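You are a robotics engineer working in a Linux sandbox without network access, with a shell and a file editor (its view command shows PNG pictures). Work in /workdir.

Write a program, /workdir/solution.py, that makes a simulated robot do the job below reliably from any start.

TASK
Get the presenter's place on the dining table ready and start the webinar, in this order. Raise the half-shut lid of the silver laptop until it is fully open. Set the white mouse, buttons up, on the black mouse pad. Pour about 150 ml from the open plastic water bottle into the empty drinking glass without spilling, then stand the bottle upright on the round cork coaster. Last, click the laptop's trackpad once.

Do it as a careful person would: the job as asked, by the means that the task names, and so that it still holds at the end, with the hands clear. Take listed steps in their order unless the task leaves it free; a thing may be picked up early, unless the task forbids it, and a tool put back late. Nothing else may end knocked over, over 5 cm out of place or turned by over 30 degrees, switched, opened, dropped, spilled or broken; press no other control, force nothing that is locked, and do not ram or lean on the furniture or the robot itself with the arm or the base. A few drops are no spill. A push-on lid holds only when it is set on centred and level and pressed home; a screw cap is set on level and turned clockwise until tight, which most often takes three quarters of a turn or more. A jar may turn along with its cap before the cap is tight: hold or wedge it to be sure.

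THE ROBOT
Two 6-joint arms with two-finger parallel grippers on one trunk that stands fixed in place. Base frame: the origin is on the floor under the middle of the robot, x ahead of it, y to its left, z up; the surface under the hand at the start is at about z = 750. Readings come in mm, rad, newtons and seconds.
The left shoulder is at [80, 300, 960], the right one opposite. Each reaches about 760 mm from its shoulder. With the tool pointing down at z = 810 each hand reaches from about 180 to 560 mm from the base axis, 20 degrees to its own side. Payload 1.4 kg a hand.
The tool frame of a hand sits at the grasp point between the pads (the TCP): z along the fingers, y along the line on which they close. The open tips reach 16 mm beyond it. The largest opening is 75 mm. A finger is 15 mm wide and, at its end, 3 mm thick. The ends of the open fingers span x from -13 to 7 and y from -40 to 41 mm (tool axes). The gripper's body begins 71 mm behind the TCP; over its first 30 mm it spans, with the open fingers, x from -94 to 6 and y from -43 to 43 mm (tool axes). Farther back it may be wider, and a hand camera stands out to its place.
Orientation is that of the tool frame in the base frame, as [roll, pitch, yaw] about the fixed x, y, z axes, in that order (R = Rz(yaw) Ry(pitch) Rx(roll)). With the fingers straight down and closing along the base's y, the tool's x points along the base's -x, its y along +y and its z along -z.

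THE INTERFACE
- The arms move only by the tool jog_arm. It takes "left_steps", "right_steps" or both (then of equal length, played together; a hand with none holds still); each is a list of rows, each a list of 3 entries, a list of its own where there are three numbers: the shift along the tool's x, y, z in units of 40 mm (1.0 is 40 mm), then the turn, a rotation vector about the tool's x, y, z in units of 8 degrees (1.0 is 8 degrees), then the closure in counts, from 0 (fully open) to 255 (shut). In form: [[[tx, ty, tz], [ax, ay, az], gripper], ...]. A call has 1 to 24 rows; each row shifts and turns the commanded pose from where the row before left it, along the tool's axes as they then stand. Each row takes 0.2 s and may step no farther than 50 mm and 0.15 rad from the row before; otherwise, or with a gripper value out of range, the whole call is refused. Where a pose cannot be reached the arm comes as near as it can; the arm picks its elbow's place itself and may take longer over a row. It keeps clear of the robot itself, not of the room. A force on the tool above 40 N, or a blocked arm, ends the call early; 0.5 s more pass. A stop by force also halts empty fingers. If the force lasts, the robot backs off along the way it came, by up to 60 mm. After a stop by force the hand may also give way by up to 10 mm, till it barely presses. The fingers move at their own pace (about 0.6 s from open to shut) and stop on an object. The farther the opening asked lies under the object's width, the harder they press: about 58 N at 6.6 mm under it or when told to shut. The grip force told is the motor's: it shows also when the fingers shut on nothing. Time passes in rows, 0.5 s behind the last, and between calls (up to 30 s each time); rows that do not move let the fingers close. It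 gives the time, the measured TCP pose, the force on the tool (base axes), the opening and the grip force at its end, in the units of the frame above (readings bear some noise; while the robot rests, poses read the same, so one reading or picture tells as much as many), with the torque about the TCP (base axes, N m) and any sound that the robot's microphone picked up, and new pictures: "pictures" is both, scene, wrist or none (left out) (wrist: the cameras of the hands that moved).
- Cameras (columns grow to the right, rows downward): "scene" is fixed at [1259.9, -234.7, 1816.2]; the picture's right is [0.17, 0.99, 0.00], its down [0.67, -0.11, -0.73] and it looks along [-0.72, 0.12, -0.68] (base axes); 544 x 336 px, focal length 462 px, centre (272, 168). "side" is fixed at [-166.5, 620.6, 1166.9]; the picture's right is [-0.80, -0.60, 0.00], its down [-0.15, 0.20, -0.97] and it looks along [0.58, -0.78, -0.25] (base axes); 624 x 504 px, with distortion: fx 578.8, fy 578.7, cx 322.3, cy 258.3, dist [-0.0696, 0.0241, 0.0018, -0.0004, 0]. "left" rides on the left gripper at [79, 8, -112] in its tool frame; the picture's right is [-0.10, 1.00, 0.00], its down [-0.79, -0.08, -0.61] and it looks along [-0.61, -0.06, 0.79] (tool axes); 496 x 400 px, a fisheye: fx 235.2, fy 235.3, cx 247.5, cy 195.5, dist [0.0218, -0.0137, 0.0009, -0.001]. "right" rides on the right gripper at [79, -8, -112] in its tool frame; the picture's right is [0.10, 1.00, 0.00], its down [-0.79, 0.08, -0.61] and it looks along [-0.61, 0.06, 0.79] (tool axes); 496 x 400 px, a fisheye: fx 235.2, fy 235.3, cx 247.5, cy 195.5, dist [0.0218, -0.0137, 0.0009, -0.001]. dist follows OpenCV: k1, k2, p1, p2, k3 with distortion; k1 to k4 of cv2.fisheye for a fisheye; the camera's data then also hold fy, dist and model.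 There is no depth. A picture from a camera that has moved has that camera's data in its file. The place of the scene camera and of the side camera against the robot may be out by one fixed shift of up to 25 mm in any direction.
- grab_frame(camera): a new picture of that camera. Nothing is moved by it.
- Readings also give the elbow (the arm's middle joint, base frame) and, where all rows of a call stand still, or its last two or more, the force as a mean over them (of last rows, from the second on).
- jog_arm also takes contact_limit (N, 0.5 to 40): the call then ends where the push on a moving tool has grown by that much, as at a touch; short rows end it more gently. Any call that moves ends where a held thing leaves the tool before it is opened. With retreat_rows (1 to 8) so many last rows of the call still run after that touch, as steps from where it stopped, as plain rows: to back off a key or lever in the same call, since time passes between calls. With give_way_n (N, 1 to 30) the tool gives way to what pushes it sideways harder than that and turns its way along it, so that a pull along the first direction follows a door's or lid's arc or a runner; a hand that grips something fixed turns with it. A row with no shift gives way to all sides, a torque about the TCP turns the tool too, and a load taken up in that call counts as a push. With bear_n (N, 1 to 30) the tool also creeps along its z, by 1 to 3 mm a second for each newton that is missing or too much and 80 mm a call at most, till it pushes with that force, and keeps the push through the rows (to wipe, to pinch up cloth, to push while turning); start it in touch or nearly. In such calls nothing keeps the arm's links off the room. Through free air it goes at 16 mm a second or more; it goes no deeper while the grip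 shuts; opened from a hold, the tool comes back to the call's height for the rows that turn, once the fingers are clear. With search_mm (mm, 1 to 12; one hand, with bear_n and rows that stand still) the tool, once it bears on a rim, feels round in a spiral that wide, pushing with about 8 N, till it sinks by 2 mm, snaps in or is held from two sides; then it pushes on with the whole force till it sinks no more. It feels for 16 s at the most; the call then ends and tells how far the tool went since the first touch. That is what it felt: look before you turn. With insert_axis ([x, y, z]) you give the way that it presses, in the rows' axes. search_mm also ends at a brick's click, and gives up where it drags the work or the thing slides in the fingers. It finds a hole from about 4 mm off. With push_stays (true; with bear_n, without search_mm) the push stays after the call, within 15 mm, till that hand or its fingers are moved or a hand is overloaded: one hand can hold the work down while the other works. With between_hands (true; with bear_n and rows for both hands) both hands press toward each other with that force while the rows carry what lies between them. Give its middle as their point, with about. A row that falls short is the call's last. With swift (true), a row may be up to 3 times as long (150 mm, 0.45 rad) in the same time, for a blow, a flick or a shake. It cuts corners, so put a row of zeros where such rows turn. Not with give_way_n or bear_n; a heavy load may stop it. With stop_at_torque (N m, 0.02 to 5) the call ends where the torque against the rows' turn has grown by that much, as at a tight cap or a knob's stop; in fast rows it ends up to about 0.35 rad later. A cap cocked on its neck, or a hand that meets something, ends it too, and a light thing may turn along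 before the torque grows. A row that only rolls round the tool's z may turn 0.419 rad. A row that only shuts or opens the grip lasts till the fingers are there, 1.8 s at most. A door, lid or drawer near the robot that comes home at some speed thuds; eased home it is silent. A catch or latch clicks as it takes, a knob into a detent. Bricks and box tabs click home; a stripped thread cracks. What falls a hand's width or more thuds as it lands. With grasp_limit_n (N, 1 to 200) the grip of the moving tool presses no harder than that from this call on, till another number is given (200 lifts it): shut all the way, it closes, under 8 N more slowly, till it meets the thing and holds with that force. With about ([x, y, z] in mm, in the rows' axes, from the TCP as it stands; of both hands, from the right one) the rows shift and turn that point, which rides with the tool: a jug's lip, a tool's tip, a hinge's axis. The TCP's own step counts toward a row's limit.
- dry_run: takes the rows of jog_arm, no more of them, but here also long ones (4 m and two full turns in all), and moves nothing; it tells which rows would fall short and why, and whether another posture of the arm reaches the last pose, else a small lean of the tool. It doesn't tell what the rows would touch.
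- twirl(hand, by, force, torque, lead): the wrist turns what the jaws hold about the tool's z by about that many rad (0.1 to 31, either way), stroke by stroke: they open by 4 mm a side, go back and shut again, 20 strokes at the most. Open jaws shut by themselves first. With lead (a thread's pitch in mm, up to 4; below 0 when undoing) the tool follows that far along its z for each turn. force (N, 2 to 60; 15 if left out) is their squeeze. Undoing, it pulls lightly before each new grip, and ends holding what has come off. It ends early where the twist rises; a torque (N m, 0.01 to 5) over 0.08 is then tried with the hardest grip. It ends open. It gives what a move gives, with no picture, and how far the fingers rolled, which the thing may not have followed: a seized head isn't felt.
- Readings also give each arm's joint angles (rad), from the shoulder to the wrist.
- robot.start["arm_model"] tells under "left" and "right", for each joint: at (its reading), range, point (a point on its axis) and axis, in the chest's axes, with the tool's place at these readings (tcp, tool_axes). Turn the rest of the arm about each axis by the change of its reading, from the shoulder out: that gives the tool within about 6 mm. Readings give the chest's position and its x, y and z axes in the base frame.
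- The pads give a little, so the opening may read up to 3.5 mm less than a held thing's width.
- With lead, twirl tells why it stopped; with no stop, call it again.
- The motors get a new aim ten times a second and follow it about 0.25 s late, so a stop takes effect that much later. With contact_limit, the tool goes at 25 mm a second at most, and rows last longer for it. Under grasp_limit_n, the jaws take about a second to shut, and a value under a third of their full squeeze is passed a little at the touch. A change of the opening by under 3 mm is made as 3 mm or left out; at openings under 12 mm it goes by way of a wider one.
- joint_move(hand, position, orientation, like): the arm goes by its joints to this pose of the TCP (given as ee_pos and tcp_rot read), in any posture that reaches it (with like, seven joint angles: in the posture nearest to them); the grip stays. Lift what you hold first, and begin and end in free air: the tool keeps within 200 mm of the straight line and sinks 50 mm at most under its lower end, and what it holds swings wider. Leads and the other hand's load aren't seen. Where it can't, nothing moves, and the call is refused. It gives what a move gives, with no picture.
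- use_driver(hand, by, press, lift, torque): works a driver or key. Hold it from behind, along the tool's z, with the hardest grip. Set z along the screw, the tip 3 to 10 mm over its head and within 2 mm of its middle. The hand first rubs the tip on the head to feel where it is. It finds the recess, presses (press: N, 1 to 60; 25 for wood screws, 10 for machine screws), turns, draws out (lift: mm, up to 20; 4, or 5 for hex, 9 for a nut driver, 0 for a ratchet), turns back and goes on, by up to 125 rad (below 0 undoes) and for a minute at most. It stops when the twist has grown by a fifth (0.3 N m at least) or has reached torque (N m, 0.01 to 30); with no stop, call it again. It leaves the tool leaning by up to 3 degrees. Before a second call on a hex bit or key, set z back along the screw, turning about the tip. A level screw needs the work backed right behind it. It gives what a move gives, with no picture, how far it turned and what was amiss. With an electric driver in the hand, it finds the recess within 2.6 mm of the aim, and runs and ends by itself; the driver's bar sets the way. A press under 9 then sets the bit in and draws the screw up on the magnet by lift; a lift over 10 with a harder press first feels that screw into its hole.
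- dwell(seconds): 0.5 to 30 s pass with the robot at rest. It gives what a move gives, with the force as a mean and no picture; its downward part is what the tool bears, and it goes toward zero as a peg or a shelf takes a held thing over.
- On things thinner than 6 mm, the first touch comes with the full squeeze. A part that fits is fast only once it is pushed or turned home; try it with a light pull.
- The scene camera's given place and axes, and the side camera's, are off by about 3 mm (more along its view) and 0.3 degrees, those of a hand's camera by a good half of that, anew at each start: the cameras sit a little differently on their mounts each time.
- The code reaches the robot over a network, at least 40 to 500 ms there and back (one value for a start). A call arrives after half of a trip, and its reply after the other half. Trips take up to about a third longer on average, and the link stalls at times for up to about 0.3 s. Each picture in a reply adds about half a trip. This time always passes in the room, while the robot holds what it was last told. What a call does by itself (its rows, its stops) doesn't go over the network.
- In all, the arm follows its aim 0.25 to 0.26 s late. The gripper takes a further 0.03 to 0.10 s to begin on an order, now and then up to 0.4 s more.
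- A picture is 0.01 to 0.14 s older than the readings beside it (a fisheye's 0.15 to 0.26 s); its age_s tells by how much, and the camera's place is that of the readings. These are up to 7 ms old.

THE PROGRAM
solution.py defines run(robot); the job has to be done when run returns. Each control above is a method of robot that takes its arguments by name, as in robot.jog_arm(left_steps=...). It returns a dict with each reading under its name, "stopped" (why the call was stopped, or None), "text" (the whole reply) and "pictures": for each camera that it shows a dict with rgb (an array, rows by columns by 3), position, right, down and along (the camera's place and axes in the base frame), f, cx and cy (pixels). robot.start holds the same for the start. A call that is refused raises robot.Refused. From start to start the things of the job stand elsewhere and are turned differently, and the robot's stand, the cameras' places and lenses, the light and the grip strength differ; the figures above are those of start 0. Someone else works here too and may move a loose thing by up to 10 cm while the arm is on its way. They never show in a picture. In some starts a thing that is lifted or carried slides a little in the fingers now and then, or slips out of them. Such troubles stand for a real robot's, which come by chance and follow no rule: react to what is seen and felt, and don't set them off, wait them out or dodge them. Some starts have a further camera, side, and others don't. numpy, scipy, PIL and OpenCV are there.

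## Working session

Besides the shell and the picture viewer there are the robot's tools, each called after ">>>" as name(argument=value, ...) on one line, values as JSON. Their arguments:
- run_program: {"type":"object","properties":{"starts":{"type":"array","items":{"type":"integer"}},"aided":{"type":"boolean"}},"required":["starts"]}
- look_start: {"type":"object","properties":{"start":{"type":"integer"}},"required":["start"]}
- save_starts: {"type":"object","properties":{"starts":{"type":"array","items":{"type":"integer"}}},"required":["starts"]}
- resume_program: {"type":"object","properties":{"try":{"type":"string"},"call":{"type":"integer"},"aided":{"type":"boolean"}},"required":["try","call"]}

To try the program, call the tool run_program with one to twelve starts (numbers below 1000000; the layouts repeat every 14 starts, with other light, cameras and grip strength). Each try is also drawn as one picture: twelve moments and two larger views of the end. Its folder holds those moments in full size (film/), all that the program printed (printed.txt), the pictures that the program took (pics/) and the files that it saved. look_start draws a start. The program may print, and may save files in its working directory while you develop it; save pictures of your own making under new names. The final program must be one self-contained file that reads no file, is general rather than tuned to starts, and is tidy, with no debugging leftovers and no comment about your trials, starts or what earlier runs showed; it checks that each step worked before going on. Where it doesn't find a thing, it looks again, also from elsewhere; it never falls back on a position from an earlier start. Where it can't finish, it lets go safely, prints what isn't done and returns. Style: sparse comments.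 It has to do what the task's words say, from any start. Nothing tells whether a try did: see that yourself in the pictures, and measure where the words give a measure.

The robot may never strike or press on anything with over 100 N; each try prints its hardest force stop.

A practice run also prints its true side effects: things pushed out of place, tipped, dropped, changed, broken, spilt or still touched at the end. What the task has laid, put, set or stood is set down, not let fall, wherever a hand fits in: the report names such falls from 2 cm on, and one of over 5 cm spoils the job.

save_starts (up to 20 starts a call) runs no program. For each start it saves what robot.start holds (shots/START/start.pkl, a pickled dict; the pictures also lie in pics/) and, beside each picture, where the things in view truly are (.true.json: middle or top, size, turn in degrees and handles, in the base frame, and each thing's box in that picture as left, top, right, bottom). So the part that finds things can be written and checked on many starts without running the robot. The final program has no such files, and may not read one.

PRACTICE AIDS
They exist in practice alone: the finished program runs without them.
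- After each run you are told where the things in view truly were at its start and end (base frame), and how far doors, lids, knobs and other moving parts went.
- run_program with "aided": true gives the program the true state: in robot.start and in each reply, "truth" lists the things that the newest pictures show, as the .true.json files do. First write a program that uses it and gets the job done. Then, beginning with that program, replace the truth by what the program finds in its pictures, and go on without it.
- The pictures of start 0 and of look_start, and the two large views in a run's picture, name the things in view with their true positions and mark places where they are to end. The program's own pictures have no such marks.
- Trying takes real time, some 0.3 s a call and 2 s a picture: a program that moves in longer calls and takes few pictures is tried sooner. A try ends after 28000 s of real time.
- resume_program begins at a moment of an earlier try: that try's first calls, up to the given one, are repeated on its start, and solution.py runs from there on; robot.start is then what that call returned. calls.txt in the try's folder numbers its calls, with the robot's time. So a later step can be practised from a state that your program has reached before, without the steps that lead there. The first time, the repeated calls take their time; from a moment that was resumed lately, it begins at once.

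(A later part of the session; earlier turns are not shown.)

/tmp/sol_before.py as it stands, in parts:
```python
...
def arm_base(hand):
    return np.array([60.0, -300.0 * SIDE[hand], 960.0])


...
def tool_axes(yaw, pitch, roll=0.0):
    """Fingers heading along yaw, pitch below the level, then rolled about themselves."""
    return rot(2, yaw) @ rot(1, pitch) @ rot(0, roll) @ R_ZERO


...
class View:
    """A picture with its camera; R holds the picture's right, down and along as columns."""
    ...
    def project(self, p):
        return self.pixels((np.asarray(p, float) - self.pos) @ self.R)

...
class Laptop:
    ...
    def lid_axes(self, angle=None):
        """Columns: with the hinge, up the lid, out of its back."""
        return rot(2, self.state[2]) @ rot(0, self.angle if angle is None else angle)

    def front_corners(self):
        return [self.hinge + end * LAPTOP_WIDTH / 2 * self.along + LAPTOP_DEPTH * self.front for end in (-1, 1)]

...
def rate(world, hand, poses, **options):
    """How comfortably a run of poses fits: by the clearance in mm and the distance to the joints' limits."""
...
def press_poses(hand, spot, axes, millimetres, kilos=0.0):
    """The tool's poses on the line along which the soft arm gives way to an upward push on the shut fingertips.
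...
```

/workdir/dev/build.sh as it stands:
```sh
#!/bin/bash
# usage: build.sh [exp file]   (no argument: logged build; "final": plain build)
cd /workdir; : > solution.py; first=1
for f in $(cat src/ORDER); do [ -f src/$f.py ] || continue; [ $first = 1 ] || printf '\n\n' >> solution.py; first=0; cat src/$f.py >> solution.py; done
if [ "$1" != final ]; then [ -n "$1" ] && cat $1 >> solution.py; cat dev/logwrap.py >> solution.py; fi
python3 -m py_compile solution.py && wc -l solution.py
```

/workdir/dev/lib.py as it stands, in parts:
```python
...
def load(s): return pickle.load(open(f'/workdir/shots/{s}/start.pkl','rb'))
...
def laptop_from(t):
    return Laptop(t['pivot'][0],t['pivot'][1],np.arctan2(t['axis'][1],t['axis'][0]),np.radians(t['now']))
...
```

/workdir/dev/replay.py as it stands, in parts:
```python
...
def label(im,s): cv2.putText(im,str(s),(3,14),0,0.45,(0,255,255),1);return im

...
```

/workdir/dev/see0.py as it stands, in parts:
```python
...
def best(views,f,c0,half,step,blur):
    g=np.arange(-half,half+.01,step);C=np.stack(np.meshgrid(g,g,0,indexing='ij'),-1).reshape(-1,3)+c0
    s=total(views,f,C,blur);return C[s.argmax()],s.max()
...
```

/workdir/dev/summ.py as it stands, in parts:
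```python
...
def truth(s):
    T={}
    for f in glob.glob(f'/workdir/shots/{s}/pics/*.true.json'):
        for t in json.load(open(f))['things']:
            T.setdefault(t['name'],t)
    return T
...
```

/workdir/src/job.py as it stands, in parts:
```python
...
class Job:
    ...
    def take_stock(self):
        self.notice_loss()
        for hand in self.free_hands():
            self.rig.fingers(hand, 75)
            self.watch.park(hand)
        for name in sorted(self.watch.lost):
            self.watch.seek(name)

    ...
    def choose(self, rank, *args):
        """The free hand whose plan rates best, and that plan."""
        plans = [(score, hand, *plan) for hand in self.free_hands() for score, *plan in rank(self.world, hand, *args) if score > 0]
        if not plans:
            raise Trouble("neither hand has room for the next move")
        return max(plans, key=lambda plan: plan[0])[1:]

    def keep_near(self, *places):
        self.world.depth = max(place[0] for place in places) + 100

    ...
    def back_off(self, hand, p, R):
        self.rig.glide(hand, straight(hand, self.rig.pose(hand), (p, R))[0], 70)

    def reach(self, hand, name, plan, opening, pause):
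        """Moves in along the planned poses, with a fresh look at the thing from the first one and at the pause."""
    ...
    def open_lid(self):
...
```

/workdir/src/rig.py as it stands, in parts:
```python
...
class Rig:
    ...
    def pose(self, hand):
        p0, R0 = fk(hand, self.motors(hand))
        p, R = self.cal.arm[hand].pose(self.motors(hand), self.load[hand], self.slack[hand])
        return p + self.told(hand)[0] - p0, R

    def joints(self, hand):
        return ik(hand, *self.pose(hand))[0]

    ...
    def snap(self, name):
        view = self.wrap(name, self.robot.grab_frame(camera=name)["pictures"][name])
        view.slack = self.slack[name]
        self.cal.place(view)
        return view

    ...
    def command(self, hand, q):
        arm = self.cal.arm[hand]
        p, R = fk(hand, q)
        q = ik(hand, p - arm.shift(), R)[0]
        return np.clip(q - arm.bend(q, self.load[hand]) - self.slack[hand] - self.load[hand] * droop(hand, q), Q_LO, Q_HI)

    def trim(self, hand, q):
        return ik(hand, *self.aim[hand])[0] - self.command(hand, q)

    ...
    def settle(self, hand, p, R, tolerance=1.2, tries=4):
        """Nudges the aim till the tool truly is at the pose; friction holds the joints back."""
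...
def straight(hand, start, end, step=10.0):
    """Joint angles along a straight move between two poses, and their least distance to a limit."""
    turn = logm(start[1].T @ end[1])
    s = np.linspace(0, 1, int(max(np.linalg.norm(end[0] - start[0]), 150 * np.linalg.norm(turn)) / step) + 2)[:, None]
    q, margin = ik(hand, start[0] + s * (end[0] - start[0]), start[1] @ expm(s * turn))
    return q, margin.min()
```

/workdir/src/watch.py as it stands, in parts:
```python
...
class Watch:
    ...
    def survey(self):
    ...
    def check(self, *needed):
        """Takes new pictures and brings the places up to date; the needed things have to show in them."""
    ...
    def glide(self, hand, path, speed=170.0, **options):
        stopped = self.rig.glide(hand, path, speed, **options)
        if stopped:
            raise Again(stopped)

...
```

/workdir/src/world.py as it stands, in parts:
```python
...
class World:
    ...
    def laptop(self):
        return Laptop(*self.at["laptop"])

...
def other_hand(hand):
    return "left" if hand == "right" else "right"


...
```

>>> resume_program(try="028_start121", call=299, aided=true)

```text
start 121: the program ran to its end; ended at 403 s after 8 calls; force stops 0; side effects: none; picture: runs/031_start121/film.png
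truly, at the start (base frame, mm): laptop lid middle [696.0, 111.0, 847.0], turned to 44.8 degrees (shut 0.0, open 105.0); computer mouse middle [427.0, -6.0, 764.0], turned -104.0 degrees; mouse pad middle [424.0, 202.0, 762.0], turned 0.0 degrees; water bottle middle [599.0, -141.0, 856.0], turned -99.0 degrees; drinking glass middle [402.0, -96.0, 805.0], turned 88.0 degrees; cork coaster middle [550.0, -287.0, 753.0], turned 76.0 degrees; trackpad middle [751.0, 209.0, 765.0], slid to -0.0 (shut 0.0, open 1.0); right arrow key middle [606.0, 215.0, 764.0], slid to -0.0 (shut 0.0, open 2.0); down arrow key middle [623.0, 205.0, 764.0], slid to -0.0 (shut 0.0, open 2.0); lid middle [650.0, -400.0, 756.0], turned 0.0 degrees; right mouse button middle [448.0, -27.0, 767.0], slid to -0.0 (shut 0.0, open 1.0); left mouse button middle [456.0, 3.0, 767.0], slid to -0.0 (shut 0.0, open 1.0); laptop middle [717.0, 149.0, 758.0], turned 151.0 degrees; slide clicker middle [650.0, -550.0, 759.0], turned 0.0 degrees; clicker back button middle [656.0, -550.0, 768.0], slid to -0.0 (shut 0.0, open 2.0); space key middle [732.0, 144.0, 764.0], slid to -0.0 (shut 0.0, open 2.0)
truly, at the end (base frame, mm): laptop lid middle [638.0, 9.0, 869.0], turned to 107.9 degrees (shut 0.0, open 105.0); computer mouse middle [416.0, 181.0, 768.0], turned -88.0 degrees; mouse pad middle [424.0, 202.0, 762.0], turned 0.0 degrees; water bottle middle [549.0, -288.0, 862.0], turned -114.0 degrees; drinking glass middle [402.0, -96.0, 805.0], turned 88.0 degrees; cork coaster middle [550.0, -287.0, 753.0], turned 76.0 degrees; trackpad middle [751.0, 207.0, 766.0], slid to -0.0 (shut 0.0, open 1.0); space key middle [731.0, 142.0, 765.0], slid to -0.0 (shut 0.0, open 2.0); laptop middle [717.0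, 146.0, 759.0], turned 150.0 degrees; N key middle [700.0, 137.0, 765.0], slid to -0.0 (shut 0.0, open 2.0); menu key middle [672.0, 175.0, 765.0], slid to -0.0 (shut 0.0, open 2.0); B key middle [717.0, 128.0, 765.0], slid to -0.0 (shut 0.0, open 2.0); M key middle [684.0, 147.0, 765.0], slid to -0.0 (shut 0.0, open 2.0); V key middle [734.0, 118.0, 766.0], slid to -0.0 (shut 0.0, open 2.0); comma key middle [667.0, 156.0, 765.0], slid to -0.0 (shut 0.0, open 2.0); left arrow key middle [656.0, 185.0, 765.0], slid to -0.0 (shut 0.0, open 2.0)
truly, parts that move: laptop lid turns from 0 (shut) to 105 (open) degrees: 44.8 at the start, 44.8 to 107.9 on the way, 107.9 at the end; trackpad slides from 0 (shut) to 1 (open) mm: -0 at the start, -0 to 1 on the way, -0 at the end; right arrow key slides from 0 (shut) to 2 (open) mm: -0 at the start, -0 to -0 on the way, -0 at the end; down arrow key slides from 0 (shut) to 2 (open) mm: -0 at the start, -0 to -0 on the way, -0 at the end; right mouse button slides from 0 (shut) to 1 (open) mm: -0 at the start, -0 to -0 on the way, -0 at the end; left mouse button slides from 0 (shut) to 1 (open) mm: -0 at the start, -0 to -0 on the way, -0 at the end; clicker back button slides from 0 (shut) to 2 (open) mm: -0 at the start, -0 to -0 on the way, -0 at the end; space key slides from 0 (shut) to 2 (open) mm: -0 at the start, -0 to -0 on the way, -0 at the end
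397.5 [735.4, 192.0, 799.2] None [-5.2, 2.1, 2.7] [-0.0]
398.8 [734.2, 192.8, 795.2] click [0.7, -0.2, 3.4] [0.8]
400.4 [733.8, 193.0, 792.0] None [6.4, -2.0, 5.8] [1.0]
402.5 [739.2, 191.8, 805.2] None [-6.4, 1.4, -0.9] [-0.0]
```

View /workdir/runs/031_start121/titles.png

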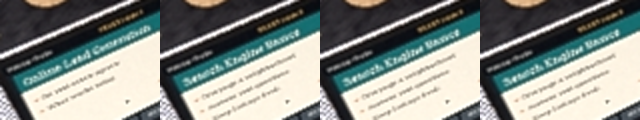

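```bash
cd /workdir; export OMP_NUM_THREADS=1 OPENBLAS_NUM_THREADS=1; cat > exp/press_lib.py <<'E'


def rank_spot(world,hand,spot,pitches):
    found=[];out=spot-arm_base(hand)
    for turn,pitch,roll in itertools.product(*map(np.radians,([-15,0,15],pitches,[0,-30,30]))):
        axes=tool_axes(np.arctan2(out[1],out[0])+turn,pitch,roll)
        if ik(hand,spot-15*axes[:,2],axes)[1]>0.1:
            score=rate(world,hand,press_poses(hand,spot,axes,[70,35,0]),skip=("laptop",),gap=0,slack={"table":30})
            found.append((score+10*pitch-6*abs(turn)-6*abs(roll),axes))
    return sorted(found,key=lambda f:-f[0])
class Lab:
    def __init__(s,robot):
        s.robot=robot;s.job=job=Job(robot);job.watch.survey();job.open_lid();job.take_stock();s.g=job.rig;s.W=job.world
        job.watch.check('laptop');job.keep_near(*s.W.laptop.front_corners())
        s.h,s.spot,s.best=job.choose(rank_presses)
        job.reach(s.h,"laptop",lambda:press_poses(s.h,s.spot,s.best,[90,60,35]),0,1)
    def rows_for(s,h,spot,ax,mm,kg):
        g=s.g;trim=g.trim(h,g.joints(h))
        return [fk(h,g.command(h,q)+trim) for q in ik(h,*press_poses(h,spot,ax,mm,kg))[0]]
    def title(s):
        v=s.g.snap('scene');a,b=np.meshgrid(np.linspace(170,-70,160),np.linspace(222,170,36));L=s.W.laptop
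        return cv2.remap(v.rgb[:,:,::-1].copy(),v.project(L.hinge+np.stack([a,b,0*a],-1)@L.lid_axes().T).astype(np.float32),None,cv2.INTER_CUBIC)
    def hover(s,h,spot,ax,mm=(60,35)):
        g=s.g;P,R=press_poses(h,spot,ax,list(mm))
        g.glide(h,[g.joints(h),ik(h,P[0],R[0])[0]],100);g.settle(h,P[0],R[0],2,1)
        g.glide(h,straight(h,g.pose(h),(P[1],R[1]))[0],40,keep_trim=True);g.settle(h,P[1],R[1],tries=3)
    def poke(s,h,spot,ax,mm=[28,21,15,10,6,2,-2,-6,-6,-6,-6],kg=[0]*8+[.15,.4,.6]):
        g=s.g;rows=s.rows_for(h,spot,ax,mm,kg);st=g.jog(h,rows);n=(g.read.get('heard') or '').count('click')
        keys=[t['name'] for t in g.read.get('truth') or [] if t.get('moves')=='slides' and t['now']>0.5]
        if not st: g.jog(h,rows[-2:-5:-1]+rows[1::-1])
        return f"{n}{'s' if st else ''}{'+' if g.read.get('heard') and not st else ''}",keys
E
cat exp/press_lib.py > exp/e14.py; cat >> exp/e14.py <<'E'
def run(robot):
    s=Lab(robot);h=s.h;T=[s.title()];W=s.W
    for i in range(4): s.hover(h,s.spot,s.best);print(s.poke(h,s.spot,s.best));T.append(s.title())
    L=W.laptop;key=L.hinge-72.6*L.along+120.5*L.front+3*UP
    r=rank_spot(W,h,key,range(50,86,5));print(key,r[0][0],r[0][1][:,2],robot.T.get('left arrow key'))
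    for i in range(2): s.hover(h,key,r[0][1]);print(s.poke(h,key,r[0][1]));T.append(s.title())
    o=other_hand(h);b=np.array(robot.T['clicker back button']['handles'][0]);r=rank_spot(W,o,b,range(50,86,5));print(b,r[0][0],r[0][1][:,2])
    s.job.reach(o,"laptop",lambda:press_poses(o,b,r[0][1],[90,60,35]),0,1)
    for i in range(2): s.hover(o,b,r[0][1]);print(s.poke(o,b,r[0][1]));T.append(s.title())
    cv2.imwrite('titles.png',cv2.resize(np.vstack(T),None,fx=1.5,fy=1.5))
E
dev/build.sh exp/e14.py
```

```text
1866 solution.py
```

>>> run_program(starts=[121], aided=true)

```text
start 121: the program ran to its end; ended at 269 s after 181 calls; force stops 0; side effects: clicker back was pressed out of turn; key left arrow was pressed out of turn; picture: runs/032_start121/film.png
truly, at the start (base frame, mm): laptop lid middle [696.0, 111.0, 847.0], turned to 44.8 degrees (shut 0.0, open 105.0); computer mouse middle [427.0, -6.0, 764.0], turned -104.0 degrees; mouse pad middle [424.0, 202.0, 762.0], turned 0.0 degrees; water bottle middle [599.0, -141.0, 856.0], turned -99.0 degrees; drinking glass middle [402.0, -96.0, 805.0], turned 88.0 degrees; cork coaster middle [550.0, -287.0, 753.0], turned 76.0 degrees; trackpad middle [751.0, 209.0, 765.0], slid to -0.0 (shut 0.0, open 1.0); right arrow key middle [606.0, 215.0, 764.0], slid to -0.0 (shut 0.0, open 2.0); down arrow key middle [623.0, 205.0, 764.0], slid to -0.0 (shut 0.0, open 2.0); lid middle [650.0, -400.0, 756.0], turned 0.0 degrees; right mouse button middle [448.0, -27.0, 767.0], slid to -0.0 (shut 0.0, open 1.0); left mouse button middle [456.0, 3.0, 767.0], slid to -0.0 (shut 0.0, open 1.0); laptop middle [717.0, 149.0, 758.0], turned 151.0 degrees; slide clicker middle [650.0, -550.0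, 759.0], turned 0.0 degrees; clicker back button middle [656.0, -550.0, 768.0], slid to -0.0 (shut 0.0, open 2.0); space key middle [732.0, 144.0, 764.0], slid to -0.0 (shut 0.0, open 2.0)
truly, at the end (base frame, mm): laptop lid middle [638.0, 9.0, 869.0], turned to 107.9 degrees (shut 0.0, open 105.0); computer mouse middle [427.0, -6.0, 764.0], turned -104.0 degrees; mouse pad middle [424.0, 202.0, 762.0], turned 0.0 degrees; water bottle middle [599.0, -141.0, 856.0], turned -99.0 degrees; drinking glass middle [402.0, -96.0, 805.0], turned 88.0 degrees; cork coaster middle [550.0, -287.0, 753.0], turned 76.0 degrees; trackpad middle [751.0, 207.0, 766.0], slid to -0.0 (shut 0.0, open 1.0); left arrow key middle [656.0, 185.0, 765.0], slid to -0.0 (shut 0.0, open 2.0); clicker back button middle [658.0, -551.0, 768.0], slid to -0.0 (shut 0.0, open 2.0); menu key middle [672.0, 175.0, 765.0], slid to -0.0 (shut 0.0, open 2.0); period key middle [650.0, 166.0, 765.0], slid to -0.0 (shut 0.0, open 2.0); clicker next button middle [682.0, -551.0, 768.0], slid to -0.0 (shut 0.0, open 2.0); up arrow key middle [639.0, 194.0, 765.0], slid to -0.0 (shut 0.0, open 2.0); comma key middle [667.0, 156.0, 765.0], slid to -0.0 (shut 0.0, open 2.0); slide clicker middle [652.0, -551.0, 759.0], turned 0.0 degrees; slash key middle [634.0, 175.0, 765.0], slid to -0.0 (shut 0.0, open 2.0)
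truly, parts that move: laptop lid turns from 0 (shut) to 105 (open) degrees: 44.8 at the start, 44.8 to 107.9 on the way, 107.9 at the end; trackpad slides from 0 (shut) to 1 (open) mm: -0 at the start, -0 to 1 on the way, -0 at the end; right arrow key slides from 0 (shut) to 2 (open) mm: -0 at the start, -0 to -0 on the way, -0 at the end; down arrow key slides from 0 (shut) to 2 (open) mm: -0 at the start, -0 to -0 on the way, -0 at the end; right mouse button slides from 0 (shut) to 1 (open) mm: -0 at the start, -0 to -0 on the way, -0 at the end; left mouse button slides from 0 (shut) to 1 (open) mm: -0 at the start, -0 to -0 on the way, -0 at the end; clicker back button slides from 0 (shut) to 2 (open) mm: -0 at the start, -0 to 1.5 on the way, -0 at the end; space key slides from 0 (shut) to 2 (open) mm: -0 at the start, -0 to -0 on the way, -0 at the end
('1', ['trackpad'])
('1', ['trackpad'])
('1', ['trackpad'])
('1', ['trackpad'])
[654.2 184.4 766. ] 38.74321673967866 [ 0.6 -0.1 -0.8] {'name': 'left arrow key', 'centre': [656.0, 185.0, 765.0], 'handles': [[656.0, 185.0, 767.0]], 'moves': 'slides', 'axis': [0.0, 0.0, -1.0], 'now': -0.0, 'shut_open': [0.0, 2.0]}
('1+', ['left arrow key'])
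('1+', ['left arrow key'])
[ 656. -550.  770.] 32.73459915658282 [ 0.5 -0.4 -0.8]
('1', ['clicker back button'])
('1', ['clicker back button'])
```

View /workdir/runs/032_start121/titles.png

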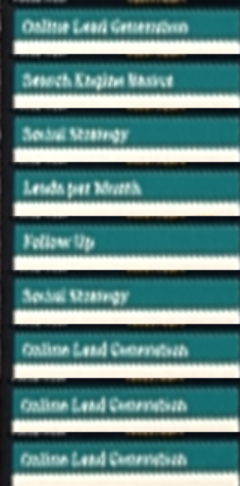

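```bash
cd /workdir; export OMP_NUM_THREADS=1 OPENBLAS_NUM_THREADS=1; cat exp/press_lib.py > exp/e15.py; cat >> exp/e15.py <<'E'
PROF={'A':([28,21,15,10,6,2,-2,-6,-6,-6,-6],[0]*8+[.15,.4,.6]),
 'B':([28,21,15,10,6,2,-2,-6,-10,-14,-18,-18,-18],[0]*11+[.2,.45]),
 'C':([28,21,15,11,8,5,2,-1,-4,-7,-10,-13,-16,-20,-26,-34,-46,-62,-80],[0]*19),
 'D':([28,21,15,-10,-40,-70,-80],[0]*7)}
def run(robot):
    s=Lab(robot);h=s.h;W=s.W;g=s.g;rng=np.random.default_rng(int(abs(s.spot[0])*10));out=[('start',0,'',s.title())]
    L=W.laptop;key=L.hinge-72.6*L.along+120.5*L.front+3*UP
    kax=rank_spot(W,h,key,range(50,86,5))[0][1]
    def poke(spot,ax,mm,kg):
        rows=s.rows_for(h,spot,ax,mm,np.array(kg));st=g.jog(h,rows);n=(g.read.get('heard') or '').count('click')
        depth=np.array(mm)-125*np.array(kg)
        if not st: g.jog(h,s.back(h,spot,ax,depth[-1]))
        return f"{n}{'s' if st else ''}{'+' if g.read.get('heard') and not st else ''}"
    def back(h,spot,ax,d):
        return [fk(h,g.command(h,q)+s.trim) for q in ik(h,*press_poses(h,spot,ax,[m for m in(-56,-25,-6,21,28) if m>d]))[0]]
    s.back=back
    import pickle
    for i in range(96):
        v=list(PROF)[i%len(PROF)];dz=rng.uniform(-8,8);heard=''
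        for _ in range(3):
            p=s.spot+rng.uniform(-1,1,3)*[8,8,0]+dz*UP;ax=rot(2,rng.uniform(-.1,.1))@s.best
            s.hover(h,p,ax);s.trim=g.trim(h,g.joints(h));heard+=poke(p,ax,*PROF[v])
        P,R=press_poses(h,key,kax,[60]);g.glide(h,[g.joints(h),ik(h,P[0],R[0])[0]],100)
        out.append((v,dz,heard,s.title()))
        s.hover(h,key,kax);rows=s.rows_for(h,key,kax,[20,5,-15,-40,-50,-20,10,28],0)
        for _ in range(2): g.jog(h,rows*3)
        if i%8==7: out.append(('reset',0,'',s.title()))
        del robot.log[1:]
    pickle.dump(out,open('titles.pkl','wb'))
    s.job.back_off(h,*(x[0] for x in press_poses(h,s.spot,s.best,[90])))
E
dev/build.sh exp/e15.py
```

```text
1886 solution.py
```

>>> run_program(starts=[121,110,114])

```text
start 121: the program ran to its end; ended at 6000 s after 3343 calls; force stops 67, the hardest at 40 N; side effects: key left arrow was pressed out of turn; picture: runs/033_start121/film.png
truly, at the start (base frame, mm): laptop lid middle [696.0, 111.0, 847.0], turned to 44.8 degrees (shut 0.0, open 105.0); computer mouse middle [427.0, -6.0, 764.0], turned -104.0 degrees; mouse pad middle [424.0, 202.0, 762.0], turned 0.0 degrees; water bottle middle [599.0, -141.0, 856.0], turned -99.0 degrees; drinking glass middle [402.0, -96.0, 805.0], turned 88.0 degrees; cork coaster middle [550.0, -287.0, 753.0], turned 76.0 degrees; trackpad middle [751.0, 209.0, 765.0], slid to -0.0 (shut 0.0, open 1.0); right arrow key middle [606.0, 215.0, 764.0], slid to -0.0 (shut 0.0, open 2.0); down arrow key middle [623.0, 205.0, 764.0], slid to -0.0 (shut 0.0, open 2.0); lid middle [650.0, -400.0, 756.0], turned 0.0 degrees; right mouse button middle [448.0, -27.0, 767.0], slid to -0.0 (shut 0.0, open 1.0); left mouse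 button middle [456.0, 3.0, 767.0], slid to -0.0 (shut 0.0, open 1.0); laptop middle [717.0, 149.0, 758.0], turned 151.0 degrees; slide clicker middle [650.0, -550.0, 759.0], turned 0.0 degrees; clicker back button middle [656.0, -550.0, 768.0], slid to -0.0 (shut 0.0, open 2.0); space key middle [732.0, 144.0, 764.0], slid to -0.0 (shut 0.0, open 2.0)
truly, at the end (base frame, mm): laptop lid middle [621.0, -25.0, 847.0], turned to 130.0 degrees (shut 0.0, open 105.0); computer mouse middle [427.0, -6.0, 764.0], turned -104.0 degrees; mouse pad middle [424.0, 202.0, 762.0], turned 0.0 degrees; water bottle middle [599.0, -141.0, 856.0], turned -99.0 degrees; drinking glass middle [402.0, -96.0, 805.0], turned 88.0 degrees; cork coaster middle [550.0, -287.0, 753.0], turned 76.0 degrees; trackpad middle [751.0, 205.0, 766.0], slid to -0.0 (shut 0.0, open 1.0); space key middle [731.0, 140.0, 766.0], slid to -0.0 (shut 0.0, open 2.0); laptop middle [717.0, 144.0, 759.0], turned 151.0 degrees; V key middle [734.0, 116.0, 766.0], slid to -0.0 (shut 0.0, open 2.0); B key middle [717.0, 126.0, 766.0], slid to -0.0 (shut 0.0, open 2.0); alt key middle [792.0, 106.0, 766.0], slid to -0.0 (shut 0.0, open 2.0); C key middle [751.0, 107.0, 766.0], slid to -0.0 (shut 0.0, open 2.0); N key middle [701.0, 135.0, 766.0], slid to -0.0 (shut 0.0, open 2.0); X key middle [768.0, 98.0, 766.0], slid to -0.0 (shut 0.0, open 2.0); M key middle [684.0, 145.0, 766.0], slid to -0.0 (shut 0.0, open 2.0)
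truly, parts that move: laptop lid turns from 0 (shut) to 105 (open) degrees: 44.8 at the start, 44.8 to 130 on the way, 130 at the end; trackpad slides from 0 (shut) to 1 (open) mm: -0 at the start, -0 to 1 on the way, -0 at the end; right arrow key slides from 0 (shut) to 2 (open) mm: -0 at the start, -0 to -0 on the way, -0 at the end; down arrow key slides from 0 (shut) to 2 (open) mm: -0 at the start, -0 to -0 on the way, -0 at the end; right mouse button slides from 0 (shut) to 1 (open) mm: -0 at the start, -0 to -0 on the way, -0 at the end; left mouse button slides from 0 (shut) to 1 (open) mm: -0 at the start, -0 to -0 on the way, -0 at the end; clicker back button slides from 0 (shut) to 2 (open) mm: -0 at the start, -0 to -0 on the way, -0 at the end; space key slides from 0 (shut) to 2 (open) mm: -0 at the start, -0 to -0 on the way, -0 at the end

start 110: the program ran to its end; ended at 6597 s after 3331 calls; force stops 58, the hardest at 40 N; side effects: key slash was pressed out of turn; key right shift was pressed out of turn; key space was pressed out of turn; key menu was pressed out of turn; key left arrow was pressed out of turn; key up arrow was pressed out of turn; picture: runs/033_start110/film.png
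truly, at the start (base frame, mm): laptop lid middle [646.0, 111.0, 847.0], turned to 44.8 degrees (shut 0.0, open 105.0); computer mouse middle [351.0, -46.0, 764.0], turned -114.0 degrees; mouse pad middle [374.0, 202.0, 762.0], turned 0.0 degrees; water bottle middle [543.0, -122.0, 856.0], turned 72.0 degrees; drinking glass middle [319.0, -156.0, 805.0], turned -31.0 degrees; cork coaster middle [561.0, -316.0, 753.0], turned 85.0 degrees; trackpad middle [701.0, 209.0, 765.0], slid to -0.0 (shut 0.0, open 1.0); right arrow key middle [556.0, 215.0, 764.0], slid to -0.0 (shut 0.0, open 2.0); backslash key middle [528.0, 165.0, 764.0], slid to -0.0 (shut 0.0, open 2.0); enter key middle [543.0, 178.0, 764.0], slid to -0.0 (shut 0.0, open 2.0); right shift key middle [557.0, 192.0, 764.0], slid to -0.0 (shut 0.0, open 2.0); delete key middle [523.0, 145.0, 764.0], slid to -0.0 (shut 0.0, open 2.0); down arrow key middle [573.0, 205.0, 764.0], slid to -0.0 (shut 0.0, open 2.0); power key middle [510.0, 133.0, 764.0], slid to -0.0 (shut 0.0, open 2.0); right bracket key middle [545.0, 155.0, 764.0], slid to -0.0 (shut 0.0, open 2.0); quote key middle [566.0, 165.0, 764.0], slid to -0.0 (shut 0.0, open 2.0)
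truly, at the end (base frame, mm): laptop lid middle [595.0, -30.0, 847.0], turned to 130.0 degrees (shut 0.0, open 105.0); computer mouse middle [351.0, -46.0, 764.0], turned -114.0 degrees; mouse pad middle [374.0, 202.0, 762.0], turned 0.0 degrees; water bottle middle [543.0, -122.0, 856.0], turned 72.0 degrees; drinking glass middle [319.0, -156.0, 805.0], turned -31.0 degrees; cork coaster middle [561.0, -316.0, 753.0], turned 85.0 degrees; trackpad middle [721.0, 201.0, 766.0], slid to -0.0 (shut 0.0, open 1.0); space key middle [702.0, 136.0, 766.0], slid to -0.0 (shut 0.0, open 2.0); laptop middle [688.0, 140.0, 759.0], turned 152.0 degrees; B key middle [689.0, 121.0, 766.0], slid to -0.0 (shut 0.0, open 2.0); N key middle [672.0, 131.0, 766.0], slid to -0.0 (shut 0.0, open 2.0); V key middle [706.0, 112.0, 766.0], slid to -0.0 (shut 0.0, open 2.0); menu key middle [643.0, 168.0, 766.0], slid to -0.0 (shut 0.0, open 2.0); M key middle [655.0, 140.0, 766.0], slid to -0.0 (shut 0.0, open 2.0); C key middle [723.0, 103.0, 766.0], slid to -0.0 (shut 0.0, open 2.0); alt key middle [763.0, 103.0, 766.0], slid to -0.0 (shut 0.0, open 2.0)
truly, parts that move: laptop lid turns from 0 (shut) to 105 (open) degrees: 44.8 at the start, 44.8 to 130 on the way, 130 at the end; trackpad slides from 0 (shut) to 1 (open) mm: -0 at the start, -0 to 1 on the way, -0 at the end; right arrow key slides from 0 (shut) to 2 (open) mm: -0 at the start, -0 to -0 on the way, -0 at the end; backslash key slides from 0 (shut) to 2 (open) mm: -0 at the start, -0 to -0 on the way, -0 at the end; enter key slides from 0 (shut) to 2 (open) mm: -0 at the start, -0 to -0 on the way, -0 at the end; right shift key slides from 0 (shut) to 2 (open) mm: -0 at the start, -0 to -0 on the way, -0 at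 the end; delete key slides from 0 (shut) to 2 (open) mm: -0 at the start, -0 to -0 on the way, -0 at the end; down arrow key slides from 0 (shut) to 2 (open) mm: -0 at the start, -0 to -0 on the way, -0 at the end

start 114: the program ran to its end; ended at 5932 s after 3279 calls; force stops 144, the hardest at 51 N; side effects: lilies was pushed out of place; laptop was pushed out of place; key enter was pressed out of turn; key right shift was pressed out of turn; key menu was pressed out of turn; key left arrow was pressed out of turn; picture: runs/033_start114/film.png
truly, at the start (base frame, mm): laptop lid middle [546.0, 161.0, 847.0], turned to 44.8 degrees (shut 0.0, open 105.0); computer mouse middle [240.0, 8.0, 764.0], turned 126.0 degrees; mouse pad middle [274.0, 252.0, 762.0], turned 0.0 degrees; water bottle middle [451.0, -99.0, 856.0], turned 70.0 degrees; drinking glass middle [242.0, -152.0, 805.0], turned -115.0 degrees; cork coaster middle [348.0, -339.0, 753.0], turned 43.0 degrees; trackpad middle [601.0, 259.0, 765.0], slid to -0.0 (shut 0.0, open 1.0); lid middle [500.0, -350.0, 756.0], turned 0.0 degrees; backslash key middle [428.0, 215.0, 764.0], slid to -0.0 (shut 0.0, open 2.0); right arrow key middle [456.0, 265.0, 764.0], slid to -0.0 (shut 0.0, open 2.0); enter key middle [443.0, 228.0, 764.0], slid to -0.0 (shut 0.0, open 2.0); right shift key middle [457.0, 242.0, 764.0], slid to -0.0 (shut 0.0, open 2.0); down arrow key middle [473.0, 255.0, 764.0], slid to -0.0 (shut 0.0, open 2.0); quote key middle [466.0, 215.0, 764.0], slid to -0.0 (shut 0.0, open 2.0); up arrow key middle [489.0, 246.0, 764.0], slid to -0.0 (shut 0.0, open 2.0); slash key middle [484.0, 227.0, 764.0], slid to -0.0 (shut 0.0, open 2.0)
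truly, at the end (base frame, mm): laptop lid middle [647.0, 23.0, 848.0], turned to 130.0 degrees (shut 0.0, open 105.0); computer mouse middle [240.0, 8.0, 764.0], turned 126.0 degrees; mouse pad middle [274.0, 252.0, 762.0], turned 0.0 degrees; water bottle middle [451.0, -99.0, 856.0], turned 70.0 degrees; drinking glass middle [242.0, -152.0, 805.0], turned -115.0 degrees; cork coaster middle [348.0, -339.0, 753.0], turned 43.0 degrees; trackpad middle [841.0, 202.0, 765.0], slid to -0.0 (shut 0.0, open 1.0); delete key middle [651.0, 196.0, 767.0], slid to -0.0 (shut 0.0, open 2.0); right shift key middle [698.0, 230.0, 766.0], slid to -0.0 (shut 0.0, open 2.0); right bracket key middle [675.0, 199.0, 766.0], slid to -0.0 (shut 0.0, open 2.0); right arrow key middle [704.0, 252.0, 766.0], slid to -0.0 (shut 0.0, open 2.0); equals key middle [667.0, 179.0, 767.0], slid to -0.0 (shut 0.0, open 2.0); quote key middle [699.0, 201.0, 766.0], slid to -0.0 (shut 0.0, open 2.0); down arrow key middle [717.0, 238.0, 766.0], slid to -0.0 (shut 0.0, open 2.0); left bracket key middle [688.0, 185.0, 766.0], slid to -0.0 (shut 0.0, open 2.0); slash key middle [719.0, 207.0, 766.0], slid to -0.0 (shut 0.0, open 2.0)
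truly, parts that move: laptop lid turns from 0 (shut) to 105 (open) degrees: 44.8 at the start, 44.8 to 130 on the way, 130 at the end; trackpad slides from 0 (shut) to 1 (open) mm: -0 at the start, -0 to 1 on the way, -0 at the end; backslash key slides from 0 (shut) to 2 (open) mm: -0 at the start, -0 to -0 on the way, -0 at the end; right arrow key slides from 0 (shut) to 2 (open) mm: -0 at the start, -0 to 0.2 on the way, -0 at the end; enter key slides from 0 (shut) to 2 (open) mm: -0 at the start, -0 to -0 on the way, -0 at the end; right shift key slides from 0 (shut) to 2 (open) mm: -0 at the start, -0 to 1.5 on the way, -0 at the end; down arrow key slides from 0 (shut) to 2 (open) mm: -0 at the start, -0 to 1.5 on the way, -0 at the end; quote key slides from 0 (shut) to 2 (open) mm: -0 at the start, -0 to -0 on the way, -0 at the end
```

```bash
cd /workdir; export OMP_NUM_THREADS=1 OPENBLAS_NUM_THREADS=1; for s in 121 110 114; do grep STOP runs/033_start$s/trace.txt | cut -d' ' -f2- | cut -c1-60 | sort | uniq -c | sort -rn | head -4; done; cat > dev/t125.py <<'E'
exec(open('/workdir/dev/replay.py').read())
ims=[]
for s in (121,110,114):
    out=pickle.load(open(f'/workdir/runs/033_start{s}/titles.pkl','rb'))
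    for v in 'ABCD': print(s,v,' '.join(o[2] for o in out if o[0]==v))
    ims.append(np.vstack([label(np.hstack([np.zeros((36,90,3),np.uint8),o[3]]).copy(),f'{o[0]} {o[2]}') for o in out[:20]]))
cv2.imwrite('view/a.png',np.hstack(ims))
E
python3 dev/t125.py
```

```text
     39 STOP stopped in row 5 (left hand): the force on the tool pas
     17 STOP stopped in row 13 (left hand): the force on the tool pa
      5 STOP stopped in row 21 (left hand): the force on the tool pa
      3 STOP stopped in row 6 (left hand): the force on the tool pas
     32 STOP stopped in row 5 (left hand): the force on the tool pas
     12 STOP stopped in row 13 (left hand): the force on the tool pa
     10 STOP stopped in row 19 (left hand): the arm was blocked; the
      8 STOP stopped in row 21 (left hand): the force on the tool pa
     40 STOP stopped in row 5 (left hand): the force on the tool pas
     27 STOP stopped in row 13 (left hand): the force on the tool pa
     15 STOP stopped in row 21 (left hand): the force on the tool pa
     15 STOP stopped in row 12 (left hand): the force on the tool pa
121 A 111 111 111+ 111 111 111 111 111 112 111 111 111 111 111 111 111 111 111 111 111 111 111 111 112
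121 B 111 111 211 111 112 111 111 111 111 111 111 111 211 111 111 211 211 111 111 111 111 211 111 111
121 C 111 211 111 111 111 111 111+ 111 111 111 121 111 111 111 111 111 112 211 111 111 121 111 111 111
121 D 111 111 111 111 111 111 111 111 111 11s1 11s1 111 111 111 111 111 111 111 111 111 111 1s11 111 1s11
110 A 111 111 111 111 111 111 111 111 111 111 111 11s1 111 111 111 111 1s11 111 111 111 111 111 111 111
110 B 111 111 111 111 111 111 111 121 111 111 111 111 111 111 111 111 111 111 111 111 111 111 111 111
110 C 111s 111 111 111s 1s11s 1s11 11s1s 111 111 11s1s 111 111 111 111 111 1s11 111 111 111 111 111 111 111 111
110 D 111 111 111 111 1s1s1 111s 111s 111 1s11 111 11s1 111 111 111 111 111 111 1s1s1 11s1 1s1s1 111 111 111 111
114 A 111 111 111 111 111 111 111 111 111 000 000 000 011 000 000 000 0s00 000 0s00 000 0s00 000 000 0s00
114 B 111 111 111 111 111 111 111 111 111 000 000 000 000 000 000 000 000 0s00 0s00 000 000 000 000 000
114 C 111 111 111 111 111 111 111 1s11 111 000 000 0s00 000 000 0s00 000 000 000 000 000 000 0s00 000 000
114 D 111s 111 1s11 111 111 111 111 111 111 00s0 000 000 000 000 000 000 0s00 000 000 0s00 000 000 000 000
```

View /workdir/view/a.png

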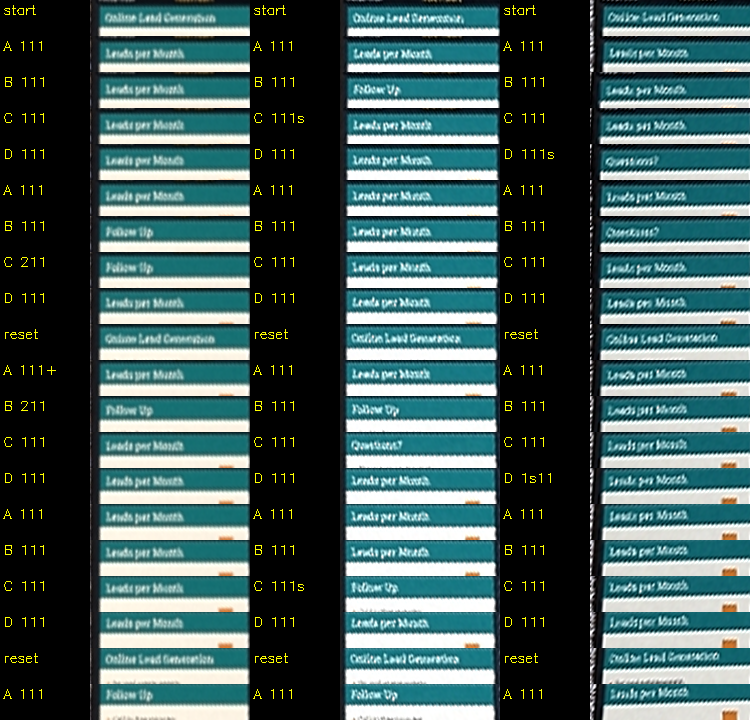

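```bash
cd /workdir; export OMP_NUM_THREADS=1 OPENBLAS_NUM_THREADS=1; cat > dev/t126.py <<'E'
exec(open('/workdir/dev/replay.py').read())
res={}
for s in (121,110,114):
    out=pickle.load(open(f'/workdir/runs/033_start{s}/titles.pkl','rb'))
    F=sorted(glob.glob(f'runs/033_start{s}/pics/*_scene.png'),key=lambda f:int(os.path.basename(f).split('_')[0]))[-len(out):]
    v=View(pickle.load(open(f'runs/033_start{s}/log.pkl','rb'))[0][2]['pictures']['scene'])
    L=laptop_from(truth(s%14)['laptop lid']);row=[];tiles=[]
    for o,f in zip(out,F):
        im=cv2.imread(f);best=None
        for ang in np.arange(104,134,1.):
          for da in (0,-10,-20):
            a,b=np.meshgrid(np.linspace(165,-70,235)+da,np.linspace(212,186,26))
            c=cv2.remap(im,v.project(L.hinge+np.stack([a,b,0*a],-1)@L.lid_axes(np.radians(ang)).T).astype(np.float32),None,cv2.INTER_CUBIC).astype(float)
            teal=(c[...,1]-c[...,2]>35).mean()
            if best is None or teal>best[0]: best=(teal,c,ang)
        c=best[1];w=np.sort(c[4:-4,:,2],0)[-3:].mean(0)>110;x=np.nonzero(w)[0];x=x[x<215]
        wd=x.max()-x.min() if len(x) else 0
        row.append((o[0],o[1],o[2],wd,best[2]));tiles.append(label(np.hstack([np.zeros((26,90,3),np.uint8),c.astype(np.uint8)]).copy(),f'{o[0]} {wd}'))
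    res[s]=row;print(s,[r[3] for r in row],[r[4] for r in row[::10]])
    if s==110: cv2.imwrite('view/a.png',np.hstack([np.vstack(tiles[k:k+27]) for k in (1,28,55,82)]))
pickle.dump(res,open('cache/titles.pkl','wb'))
E
python3 dev/t126.py
```

```text
121 [np.int64(163), np.int64(114), np.int64(114), np.int64(115), np.int64(115), np.int64(114), np.int64(69), np.int64(68), np.int64(115), np.int64(164), np.int64(115), np.int64(68), np.int64(114), np.int64(114), np.int64(115), np.int64(115), np.int64(115), np.int64(114), np.int64(164), np.int64(69), np.int64(68), np.int64(114), np.int64(115), np.int64(114), np.int64(114), np.int64(114), np.int64(114), np.int64(163), np.int64(68), np.int64(114), np.int64(114), np.int64(113), np.int64(113), np.int64(113), np.int64(67), np.int64(113), np.int64(163), np.int64(69), np.int64(113), np.int64(114), np.int64(114), np.int64(114), np.int64(113), np.int64(67), np.int64(114), np.int64(163), np.int64(115), np.int64(114), np.int64(68), np.int64(114), np.int64(113), np.int64(113), np.int64(113), np.int64(114), np.int64(162), np.int64(67), np.int64(113), np.int64(113), np.int64(112), np.int64(113), np.int64(113), np.int64(113), np.int64(112), np.int64(161), np.int64(111), np.int64(113), np.int64(67), np.int64(112), np.int64(112), np.int64(67), np.int64(112), np.int64(112), np.int64(161), np.int64(112), np.int64(67), np.int64(67), np.int64(112), np.int64(112), np.int64(112), np.int64(67), np.int64(112), np.int64(160), np.int64(112), np.int64(68), np.int64(68), np.int64(112), np.int64(112), np.int64(112), np.int64(68), np.int64(113), np.int64(160), np.int64(113), np.int64(68), np.int64(68), np.int64(113), np.int64(113), np.int64(68), np.int64(113), np.int64(113), np.int64(160), np.int64(113), np.int64(113), np.int64(68), np.int64(68), np.int64(68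), np.int64(113), np.int64(113), np.int64(113), np.int64(160)] [np.float64(104.0), np.float64(104.0), np.float64(106.0), np.float64(108.0), np.float64(110.0), np.float64(113.0), np.float64(117.0), np.float64(119.0), np.float64(119.0), np.float64(119.0), np.float64(119.0)]
110 [np.int64(167), np.int64(117), np.int64(69), np.int64(118), np.int64(117), np.int64(118), np.int64(117), np.int64(117), np.int64(117), np.int64(165), np.int64(117), np.int64(70), np.int64(77), np.int64(117), np.int64(117), np.int64(118), np.int64(70), np.int64(117), np.int64(167), np.int64(71), np.int64(117), np.int64(118), np.int64(118), np.int64(118), np.int64(117), np.int64(117), np.int64(117), np.int64(166), np.int64(117), np.int64(117), np.int64(116), np.int64(77), np.int64(77), np.int64(77), np.int64(70), np.int64(77), np.int64(77), np.int64(78), np.int64(77), np.int64(77), np.int64(76), np.int64(77), np.int64(70), np.int64(77), np.int64(77), np.int64(167), np.int64(117), np.int64(77), np.int64(117), np.int64(116), np.int64(117), np.int64(117), np.int64(117), np.int64(117), np.int64(166), np.int64(117), np.int64(116), np.int64(117), np.int64(117), np.int64(117), np.int64(70), np.int64(117), np.int64(117), np.int64(167), np.int64(116), np.int64(70), np.int64(117), np.int64(117), np.int64(117), np.int64(118), np.int64(118), np.int64(118), np.int64(166), np.int64(118), np.int64(70), np.int64(118), np.int64(118), np.int64(118), np.int64(118), np.int64(118), np.int64(118), np.int64(167), np.int64(118), np.int64(118), np.int64(117), np.int64(117), np.int64(117), np.int64(117), np.int64(117), np.int64(117), np.int64(167), np.int64(117), np.int64(117), np.int64(117), np.int64(117), np.int64(77), np.int64(117), np.int64(117), np.int64(117), np.int64(166), np.int64(69), np.int64(69), np.int64(117), np.int64(117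), np.int64(117), np.int64(118), np.int64(118), np.int64(118), np.int64(166)] [np.float64(110.0), np.float64(112.0), np.float64(113.0), np.float64(114.0), np.float64(117.0), np.float64(120.0), np.float64(125.0), np.float64(130.0), np.float64(130.0), np.float64(130.0), np.float64(130.0)]
114 [np.int64(164), np.int64(115), np.int64(108), np.int64(115), np.int64(76), np.int64(116), np.int64(77), np.int64(114), np.int64(114), np.int64(164), np.int64(116), np.int64(116), np.int64(116), np.int64(114), np.int64(115), np.int64(116), np.int64(116), np.int64(114), np.int64(164), np.int64(115), np.int64(115), np.int64(116), np.int64(115), np.int64(70), np.int64(77), np.int64(116), np.int64(114), np.int64(165), np.int64(113), np.int64(66), np.int64(116), np.int64(113), np.int64(66), np.int64(113), np.int64(115), np.int64(113), np.int64(158), np.int64(114), np.int64(116), np.int64(113), np.int64(112), np.int64(182), np.int64(181), np.int64(181), np.int64(180), np.int64(179), np.int64(179), np.int64(178), np.int64(169), np.int64(167), np.int64(163), np.int64(163), np.int64(163), np.int64(160), np.int64(160), np.int64(13), np.int64(13), np.int64(160), np.int64(160), np.int64(160), np.int64(160), np.int64(160), np.int64(166), np.int64(165), np.int64(121), np.int64(112), np.int64(113), np.int64(112), np.int64(100), np.int64(100), np.int64(96), np.int64(96), np.int64(96), np.int64(96), np.int64(96), np.int64(94), np.int64(94), np.int64(94), np.int64(94), np.int64(93), np.int64(93), np.int64(93), np.int64(64), np.int64(65), np.int64(69), np.int64(69), np.int64(68), np.int64(73), np.int64(73), np.int64(73), np.int64(73), np.int64(73), np.int64(73), np.int64(74), np.int64(74), np.int64(74), np.int64(74), np.int64(74), np.int64(76), np.int64(76), np.int64(77), np.int64(77), np.int64(77), np.int64(77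), np.int64(77), np.int64(79), np.int64(80), np.int64(80), np.int64(80)] [np.float64(104.0), np.float64(104.0), np.float64(107.0), np.float64(109.0), np.float64(113.0), np.float64(104.0), np.float64(104.0), np.float64(104.0), np.float64(104.0), np.float64(104.0), np.float64(104.0)]
```

```bash
cd /workdir; python3 - <<'E'
import pickle,numpy as np
res=pickle.load(open('cache/titles.pkl','rb'))
valid={121:range(109),110:list(range(0,31))+list(range(45,109)),114:range(0,41)}
for v in 'ABCD':
    rows=[(r[1],int(r[3]<90),r[2],s) for s in res for k,r in enumerate(res[s]) if r[0]==v and k in valid[s]]
    rows.sort()
    print(v,len(rows),'doubles',sum(r[1] for r in rows),{s:sum(r[1] for r in rows if r[3]==s) for s in res},'stops',sum(r[2].count('s') for r in rows))
    print('  ',' '.join(f"{r[0]:.0f}{'!'+r[2] if r[1] else ''}" for r in rows))
E
grep STOP runs/033_start1{21,10}/trace.txt | grep -v "row 5 \|row 13 \|row 21 " | head -40 | cut -c1-200
```

```text
A 54 doubles 10 {121: 5, 110: 3, 114: 2} stops 2
   -8 -8!112 -7 -7!111 -7 -7 -7 -7!111 -7!112 -7!111 -6!111 -6 -6 -5 -5 -4!111 -4!111 -3 -2 -2 -2 -2 -2 -2 -2 -1!111 -0 -0 -0 0 1!111 1 1 3 3 4 4 4 4 4 4 5 5 5 6 6 6 6 6 7 7 7 8 8
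B 54 doubles 18 {121: 8, 110: 7, 114: 3} stops 0
   -8 -7 -7 -7 -7 -6!111 -6 -5!211 -5 -5 -5 -5 -5!111 -4!211 -4!211 -4 -4!111 -4 -4 -3!111 -3!112 -3!111 -3 -2 -2!111 -2 -1 -1!111 -1 -0!111 -0 -0 1 1 1 2!211 2 3!111 3 3!111 3 4 4 4!111 5 6 6 6 6!111 7!111 7 8 8 8
C 54 doubles 13 {121: 11, 110: 2, 114: 0} stops 9
   -7 -7!111 -7 -7 -7 -6!111 -6 -6 -5 -5 -5 -4 -4 -4 -4!111s -3 -3!111 -3 -3 -2 -2!121 -2 -2 -2 -2 -1 -1!112 -1 -0 1!111 2 2 2 2!111 2 2!211 2!111 3 3 3 3 3!121 3 3 3 3 4 4 4 4!111 5 5 5 6!211
D 53 doubles 2 {121: 1, 110: 0, 114: 1} stops 15
   -8 -8 -6 -6 -6 -5 -5!111 -5 -5 -5 -5 -4 -4 -4 -3 -3 -3 -3 -3!111s -2 -2 -2 -2 -1 -0 -0 0 1 1 1 1 1 1 1 1 2 2 3 3 4 4 4 4 5 5 6 6 6 7 7 7 8 8
runs/033_start121/trace.txt:33 STOP stopped in row 6 (left hand): the force on the tool passed its limit at 40 N (the readings are from 
runs/033_start121/trace.txt:15 STOP stopped in row 7 (left hand): the force on the tool passed its limit at 40 N (the readings are from 
runs/033_start121/trace.txt:14 STOP stopped in row 7 (left hand): the force on the tool passed its limit at 40 N (the readings are from 
runs/033_start121/trace.txt:32 STOP stopped in row 14 (left hand): the force on the tool passed its limit at 40 N (the readings are from
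runs/033_start121/trace.txt:7 STOP stopped in row 6 (left hand): the force on the tool passed its limit at 40 N (the readings are from 
runs/033_start121/trace.txt:7 STOP stopped in row 6 (left hand): the force on the tool passed its limit at 40 N (the readings are from 
runs/033_start110/trace.txt:22 STOP stopped in row 19 (left hand): the arm was blocked; the commanded pose is now the measured one
runs/033_start110/trace.txt:22 STOP stopped in row 19 (left hand): the arm was blocked; the commanded pose is now the measured one
runs/033_start110/trace.txt:7 STOP stopped in row 19 (left hand): the arm was blocked; the commanded pose is now the measured one
runs/033_start110/trace.txt:21 STOP stopped in row 19 (left hand): the arm was blocked; the commanded pose is now the measured one
runs/033_start110/trace.txt:5 STOP stopped in row 7 (left hand): the arm was blocked; the commanded pose is now the measured one
runs/033_start110/trace.txt:13 STOP stopped in row 7 (left hand): the arm was blocked; the commanded pose is now the measured one
runs/033_start110/trace.txt:8 STOP stopped in row 19 (left hand): the arm was blocked; the commanded pose is now the measured one
runs/033_start110/trace.txt:23 STOP stopped in row 6 (left hand): the force on the tool passed its limit at 40 N (the readings are from 
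runs/033_start110/trace.txt:16 STOP stopped in row 19 (left hand): the arm was blocked; the commanded pose is now the measured one
runs/033_start110/trace.txt:24 STOP stopped in row 19 (left hand): the arm was blocked; the commanded pose is now the measured one
runs/033_start110/trace.txt:23 STOP stopped in row 6 (left hand): the force on the tool passed its limit at 40 N (the readings are from 
runs/033_start110/trace.txt:7 STOP stopped in row 6 (left hand): the force on the tool passed its limit at 40 N (the readings are from 
runs/033_start110/trace.txt:15 STOP stopped in row 19 (left hand): the arm was blocked; the commanded pose is now the measured one
runs/033_start110/trace.txt:22 STOP stopped in row 19 (left hand): the arm was blocked; the commanded pose is now the measured one
runs/033_start110/trace.txt:15 STOP stopped in row 7 (left hand): the arm was blocked; the commanded pose is now the measured one
runs/033_start110/trace.txt:15 STOP stopped in row 11 (left hand): the arm was blocked (hand on something outside); the commanded pose i
runs/033_start110/trace.txt:2 STOP stopped in row 4 (left hand): the force on the tool passed its limit at 40 N (the readings are from 
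runs/033_start110/trace.txt:7 STOP stopped in row 19 (left hand): the arm was blocked; the commanded pose is now the measured one
runs/033_start110/trace.txt:7 STOP stopped in row 11 (left hand): the arm was blocked; the commanded pose is now the measured one
runs/033_start110/trace.txt:7 STOP stopped in row 7 (left hand): the arm was blocked; the commanded pose is now the measured one
runs/033_start110/trace.txt:14 STOP stopped in row 7 (left hand): the arm was blocked; the commanded pose is now the measured one
runs/033_start110/trace.txt:15 STOP stopped in row 6 (left hand): the force on the tool passed its limit at 40 N (the readings are from 
runs/033_start110/trace.txt:6 STOP stopped in row 7 (left hand): the arm was blocked; the commanded pose is now the measured one
runs/033_start110/trace.txt:14 STOP stopped in row 7 (left hand): the arm was blocked; the commanded pose is now the measured one
runs/033_start110/trace.txt:31 STOP stopped in row 12 (left hand): the force on the tool passed its limit at 40 N (the readings are from
```

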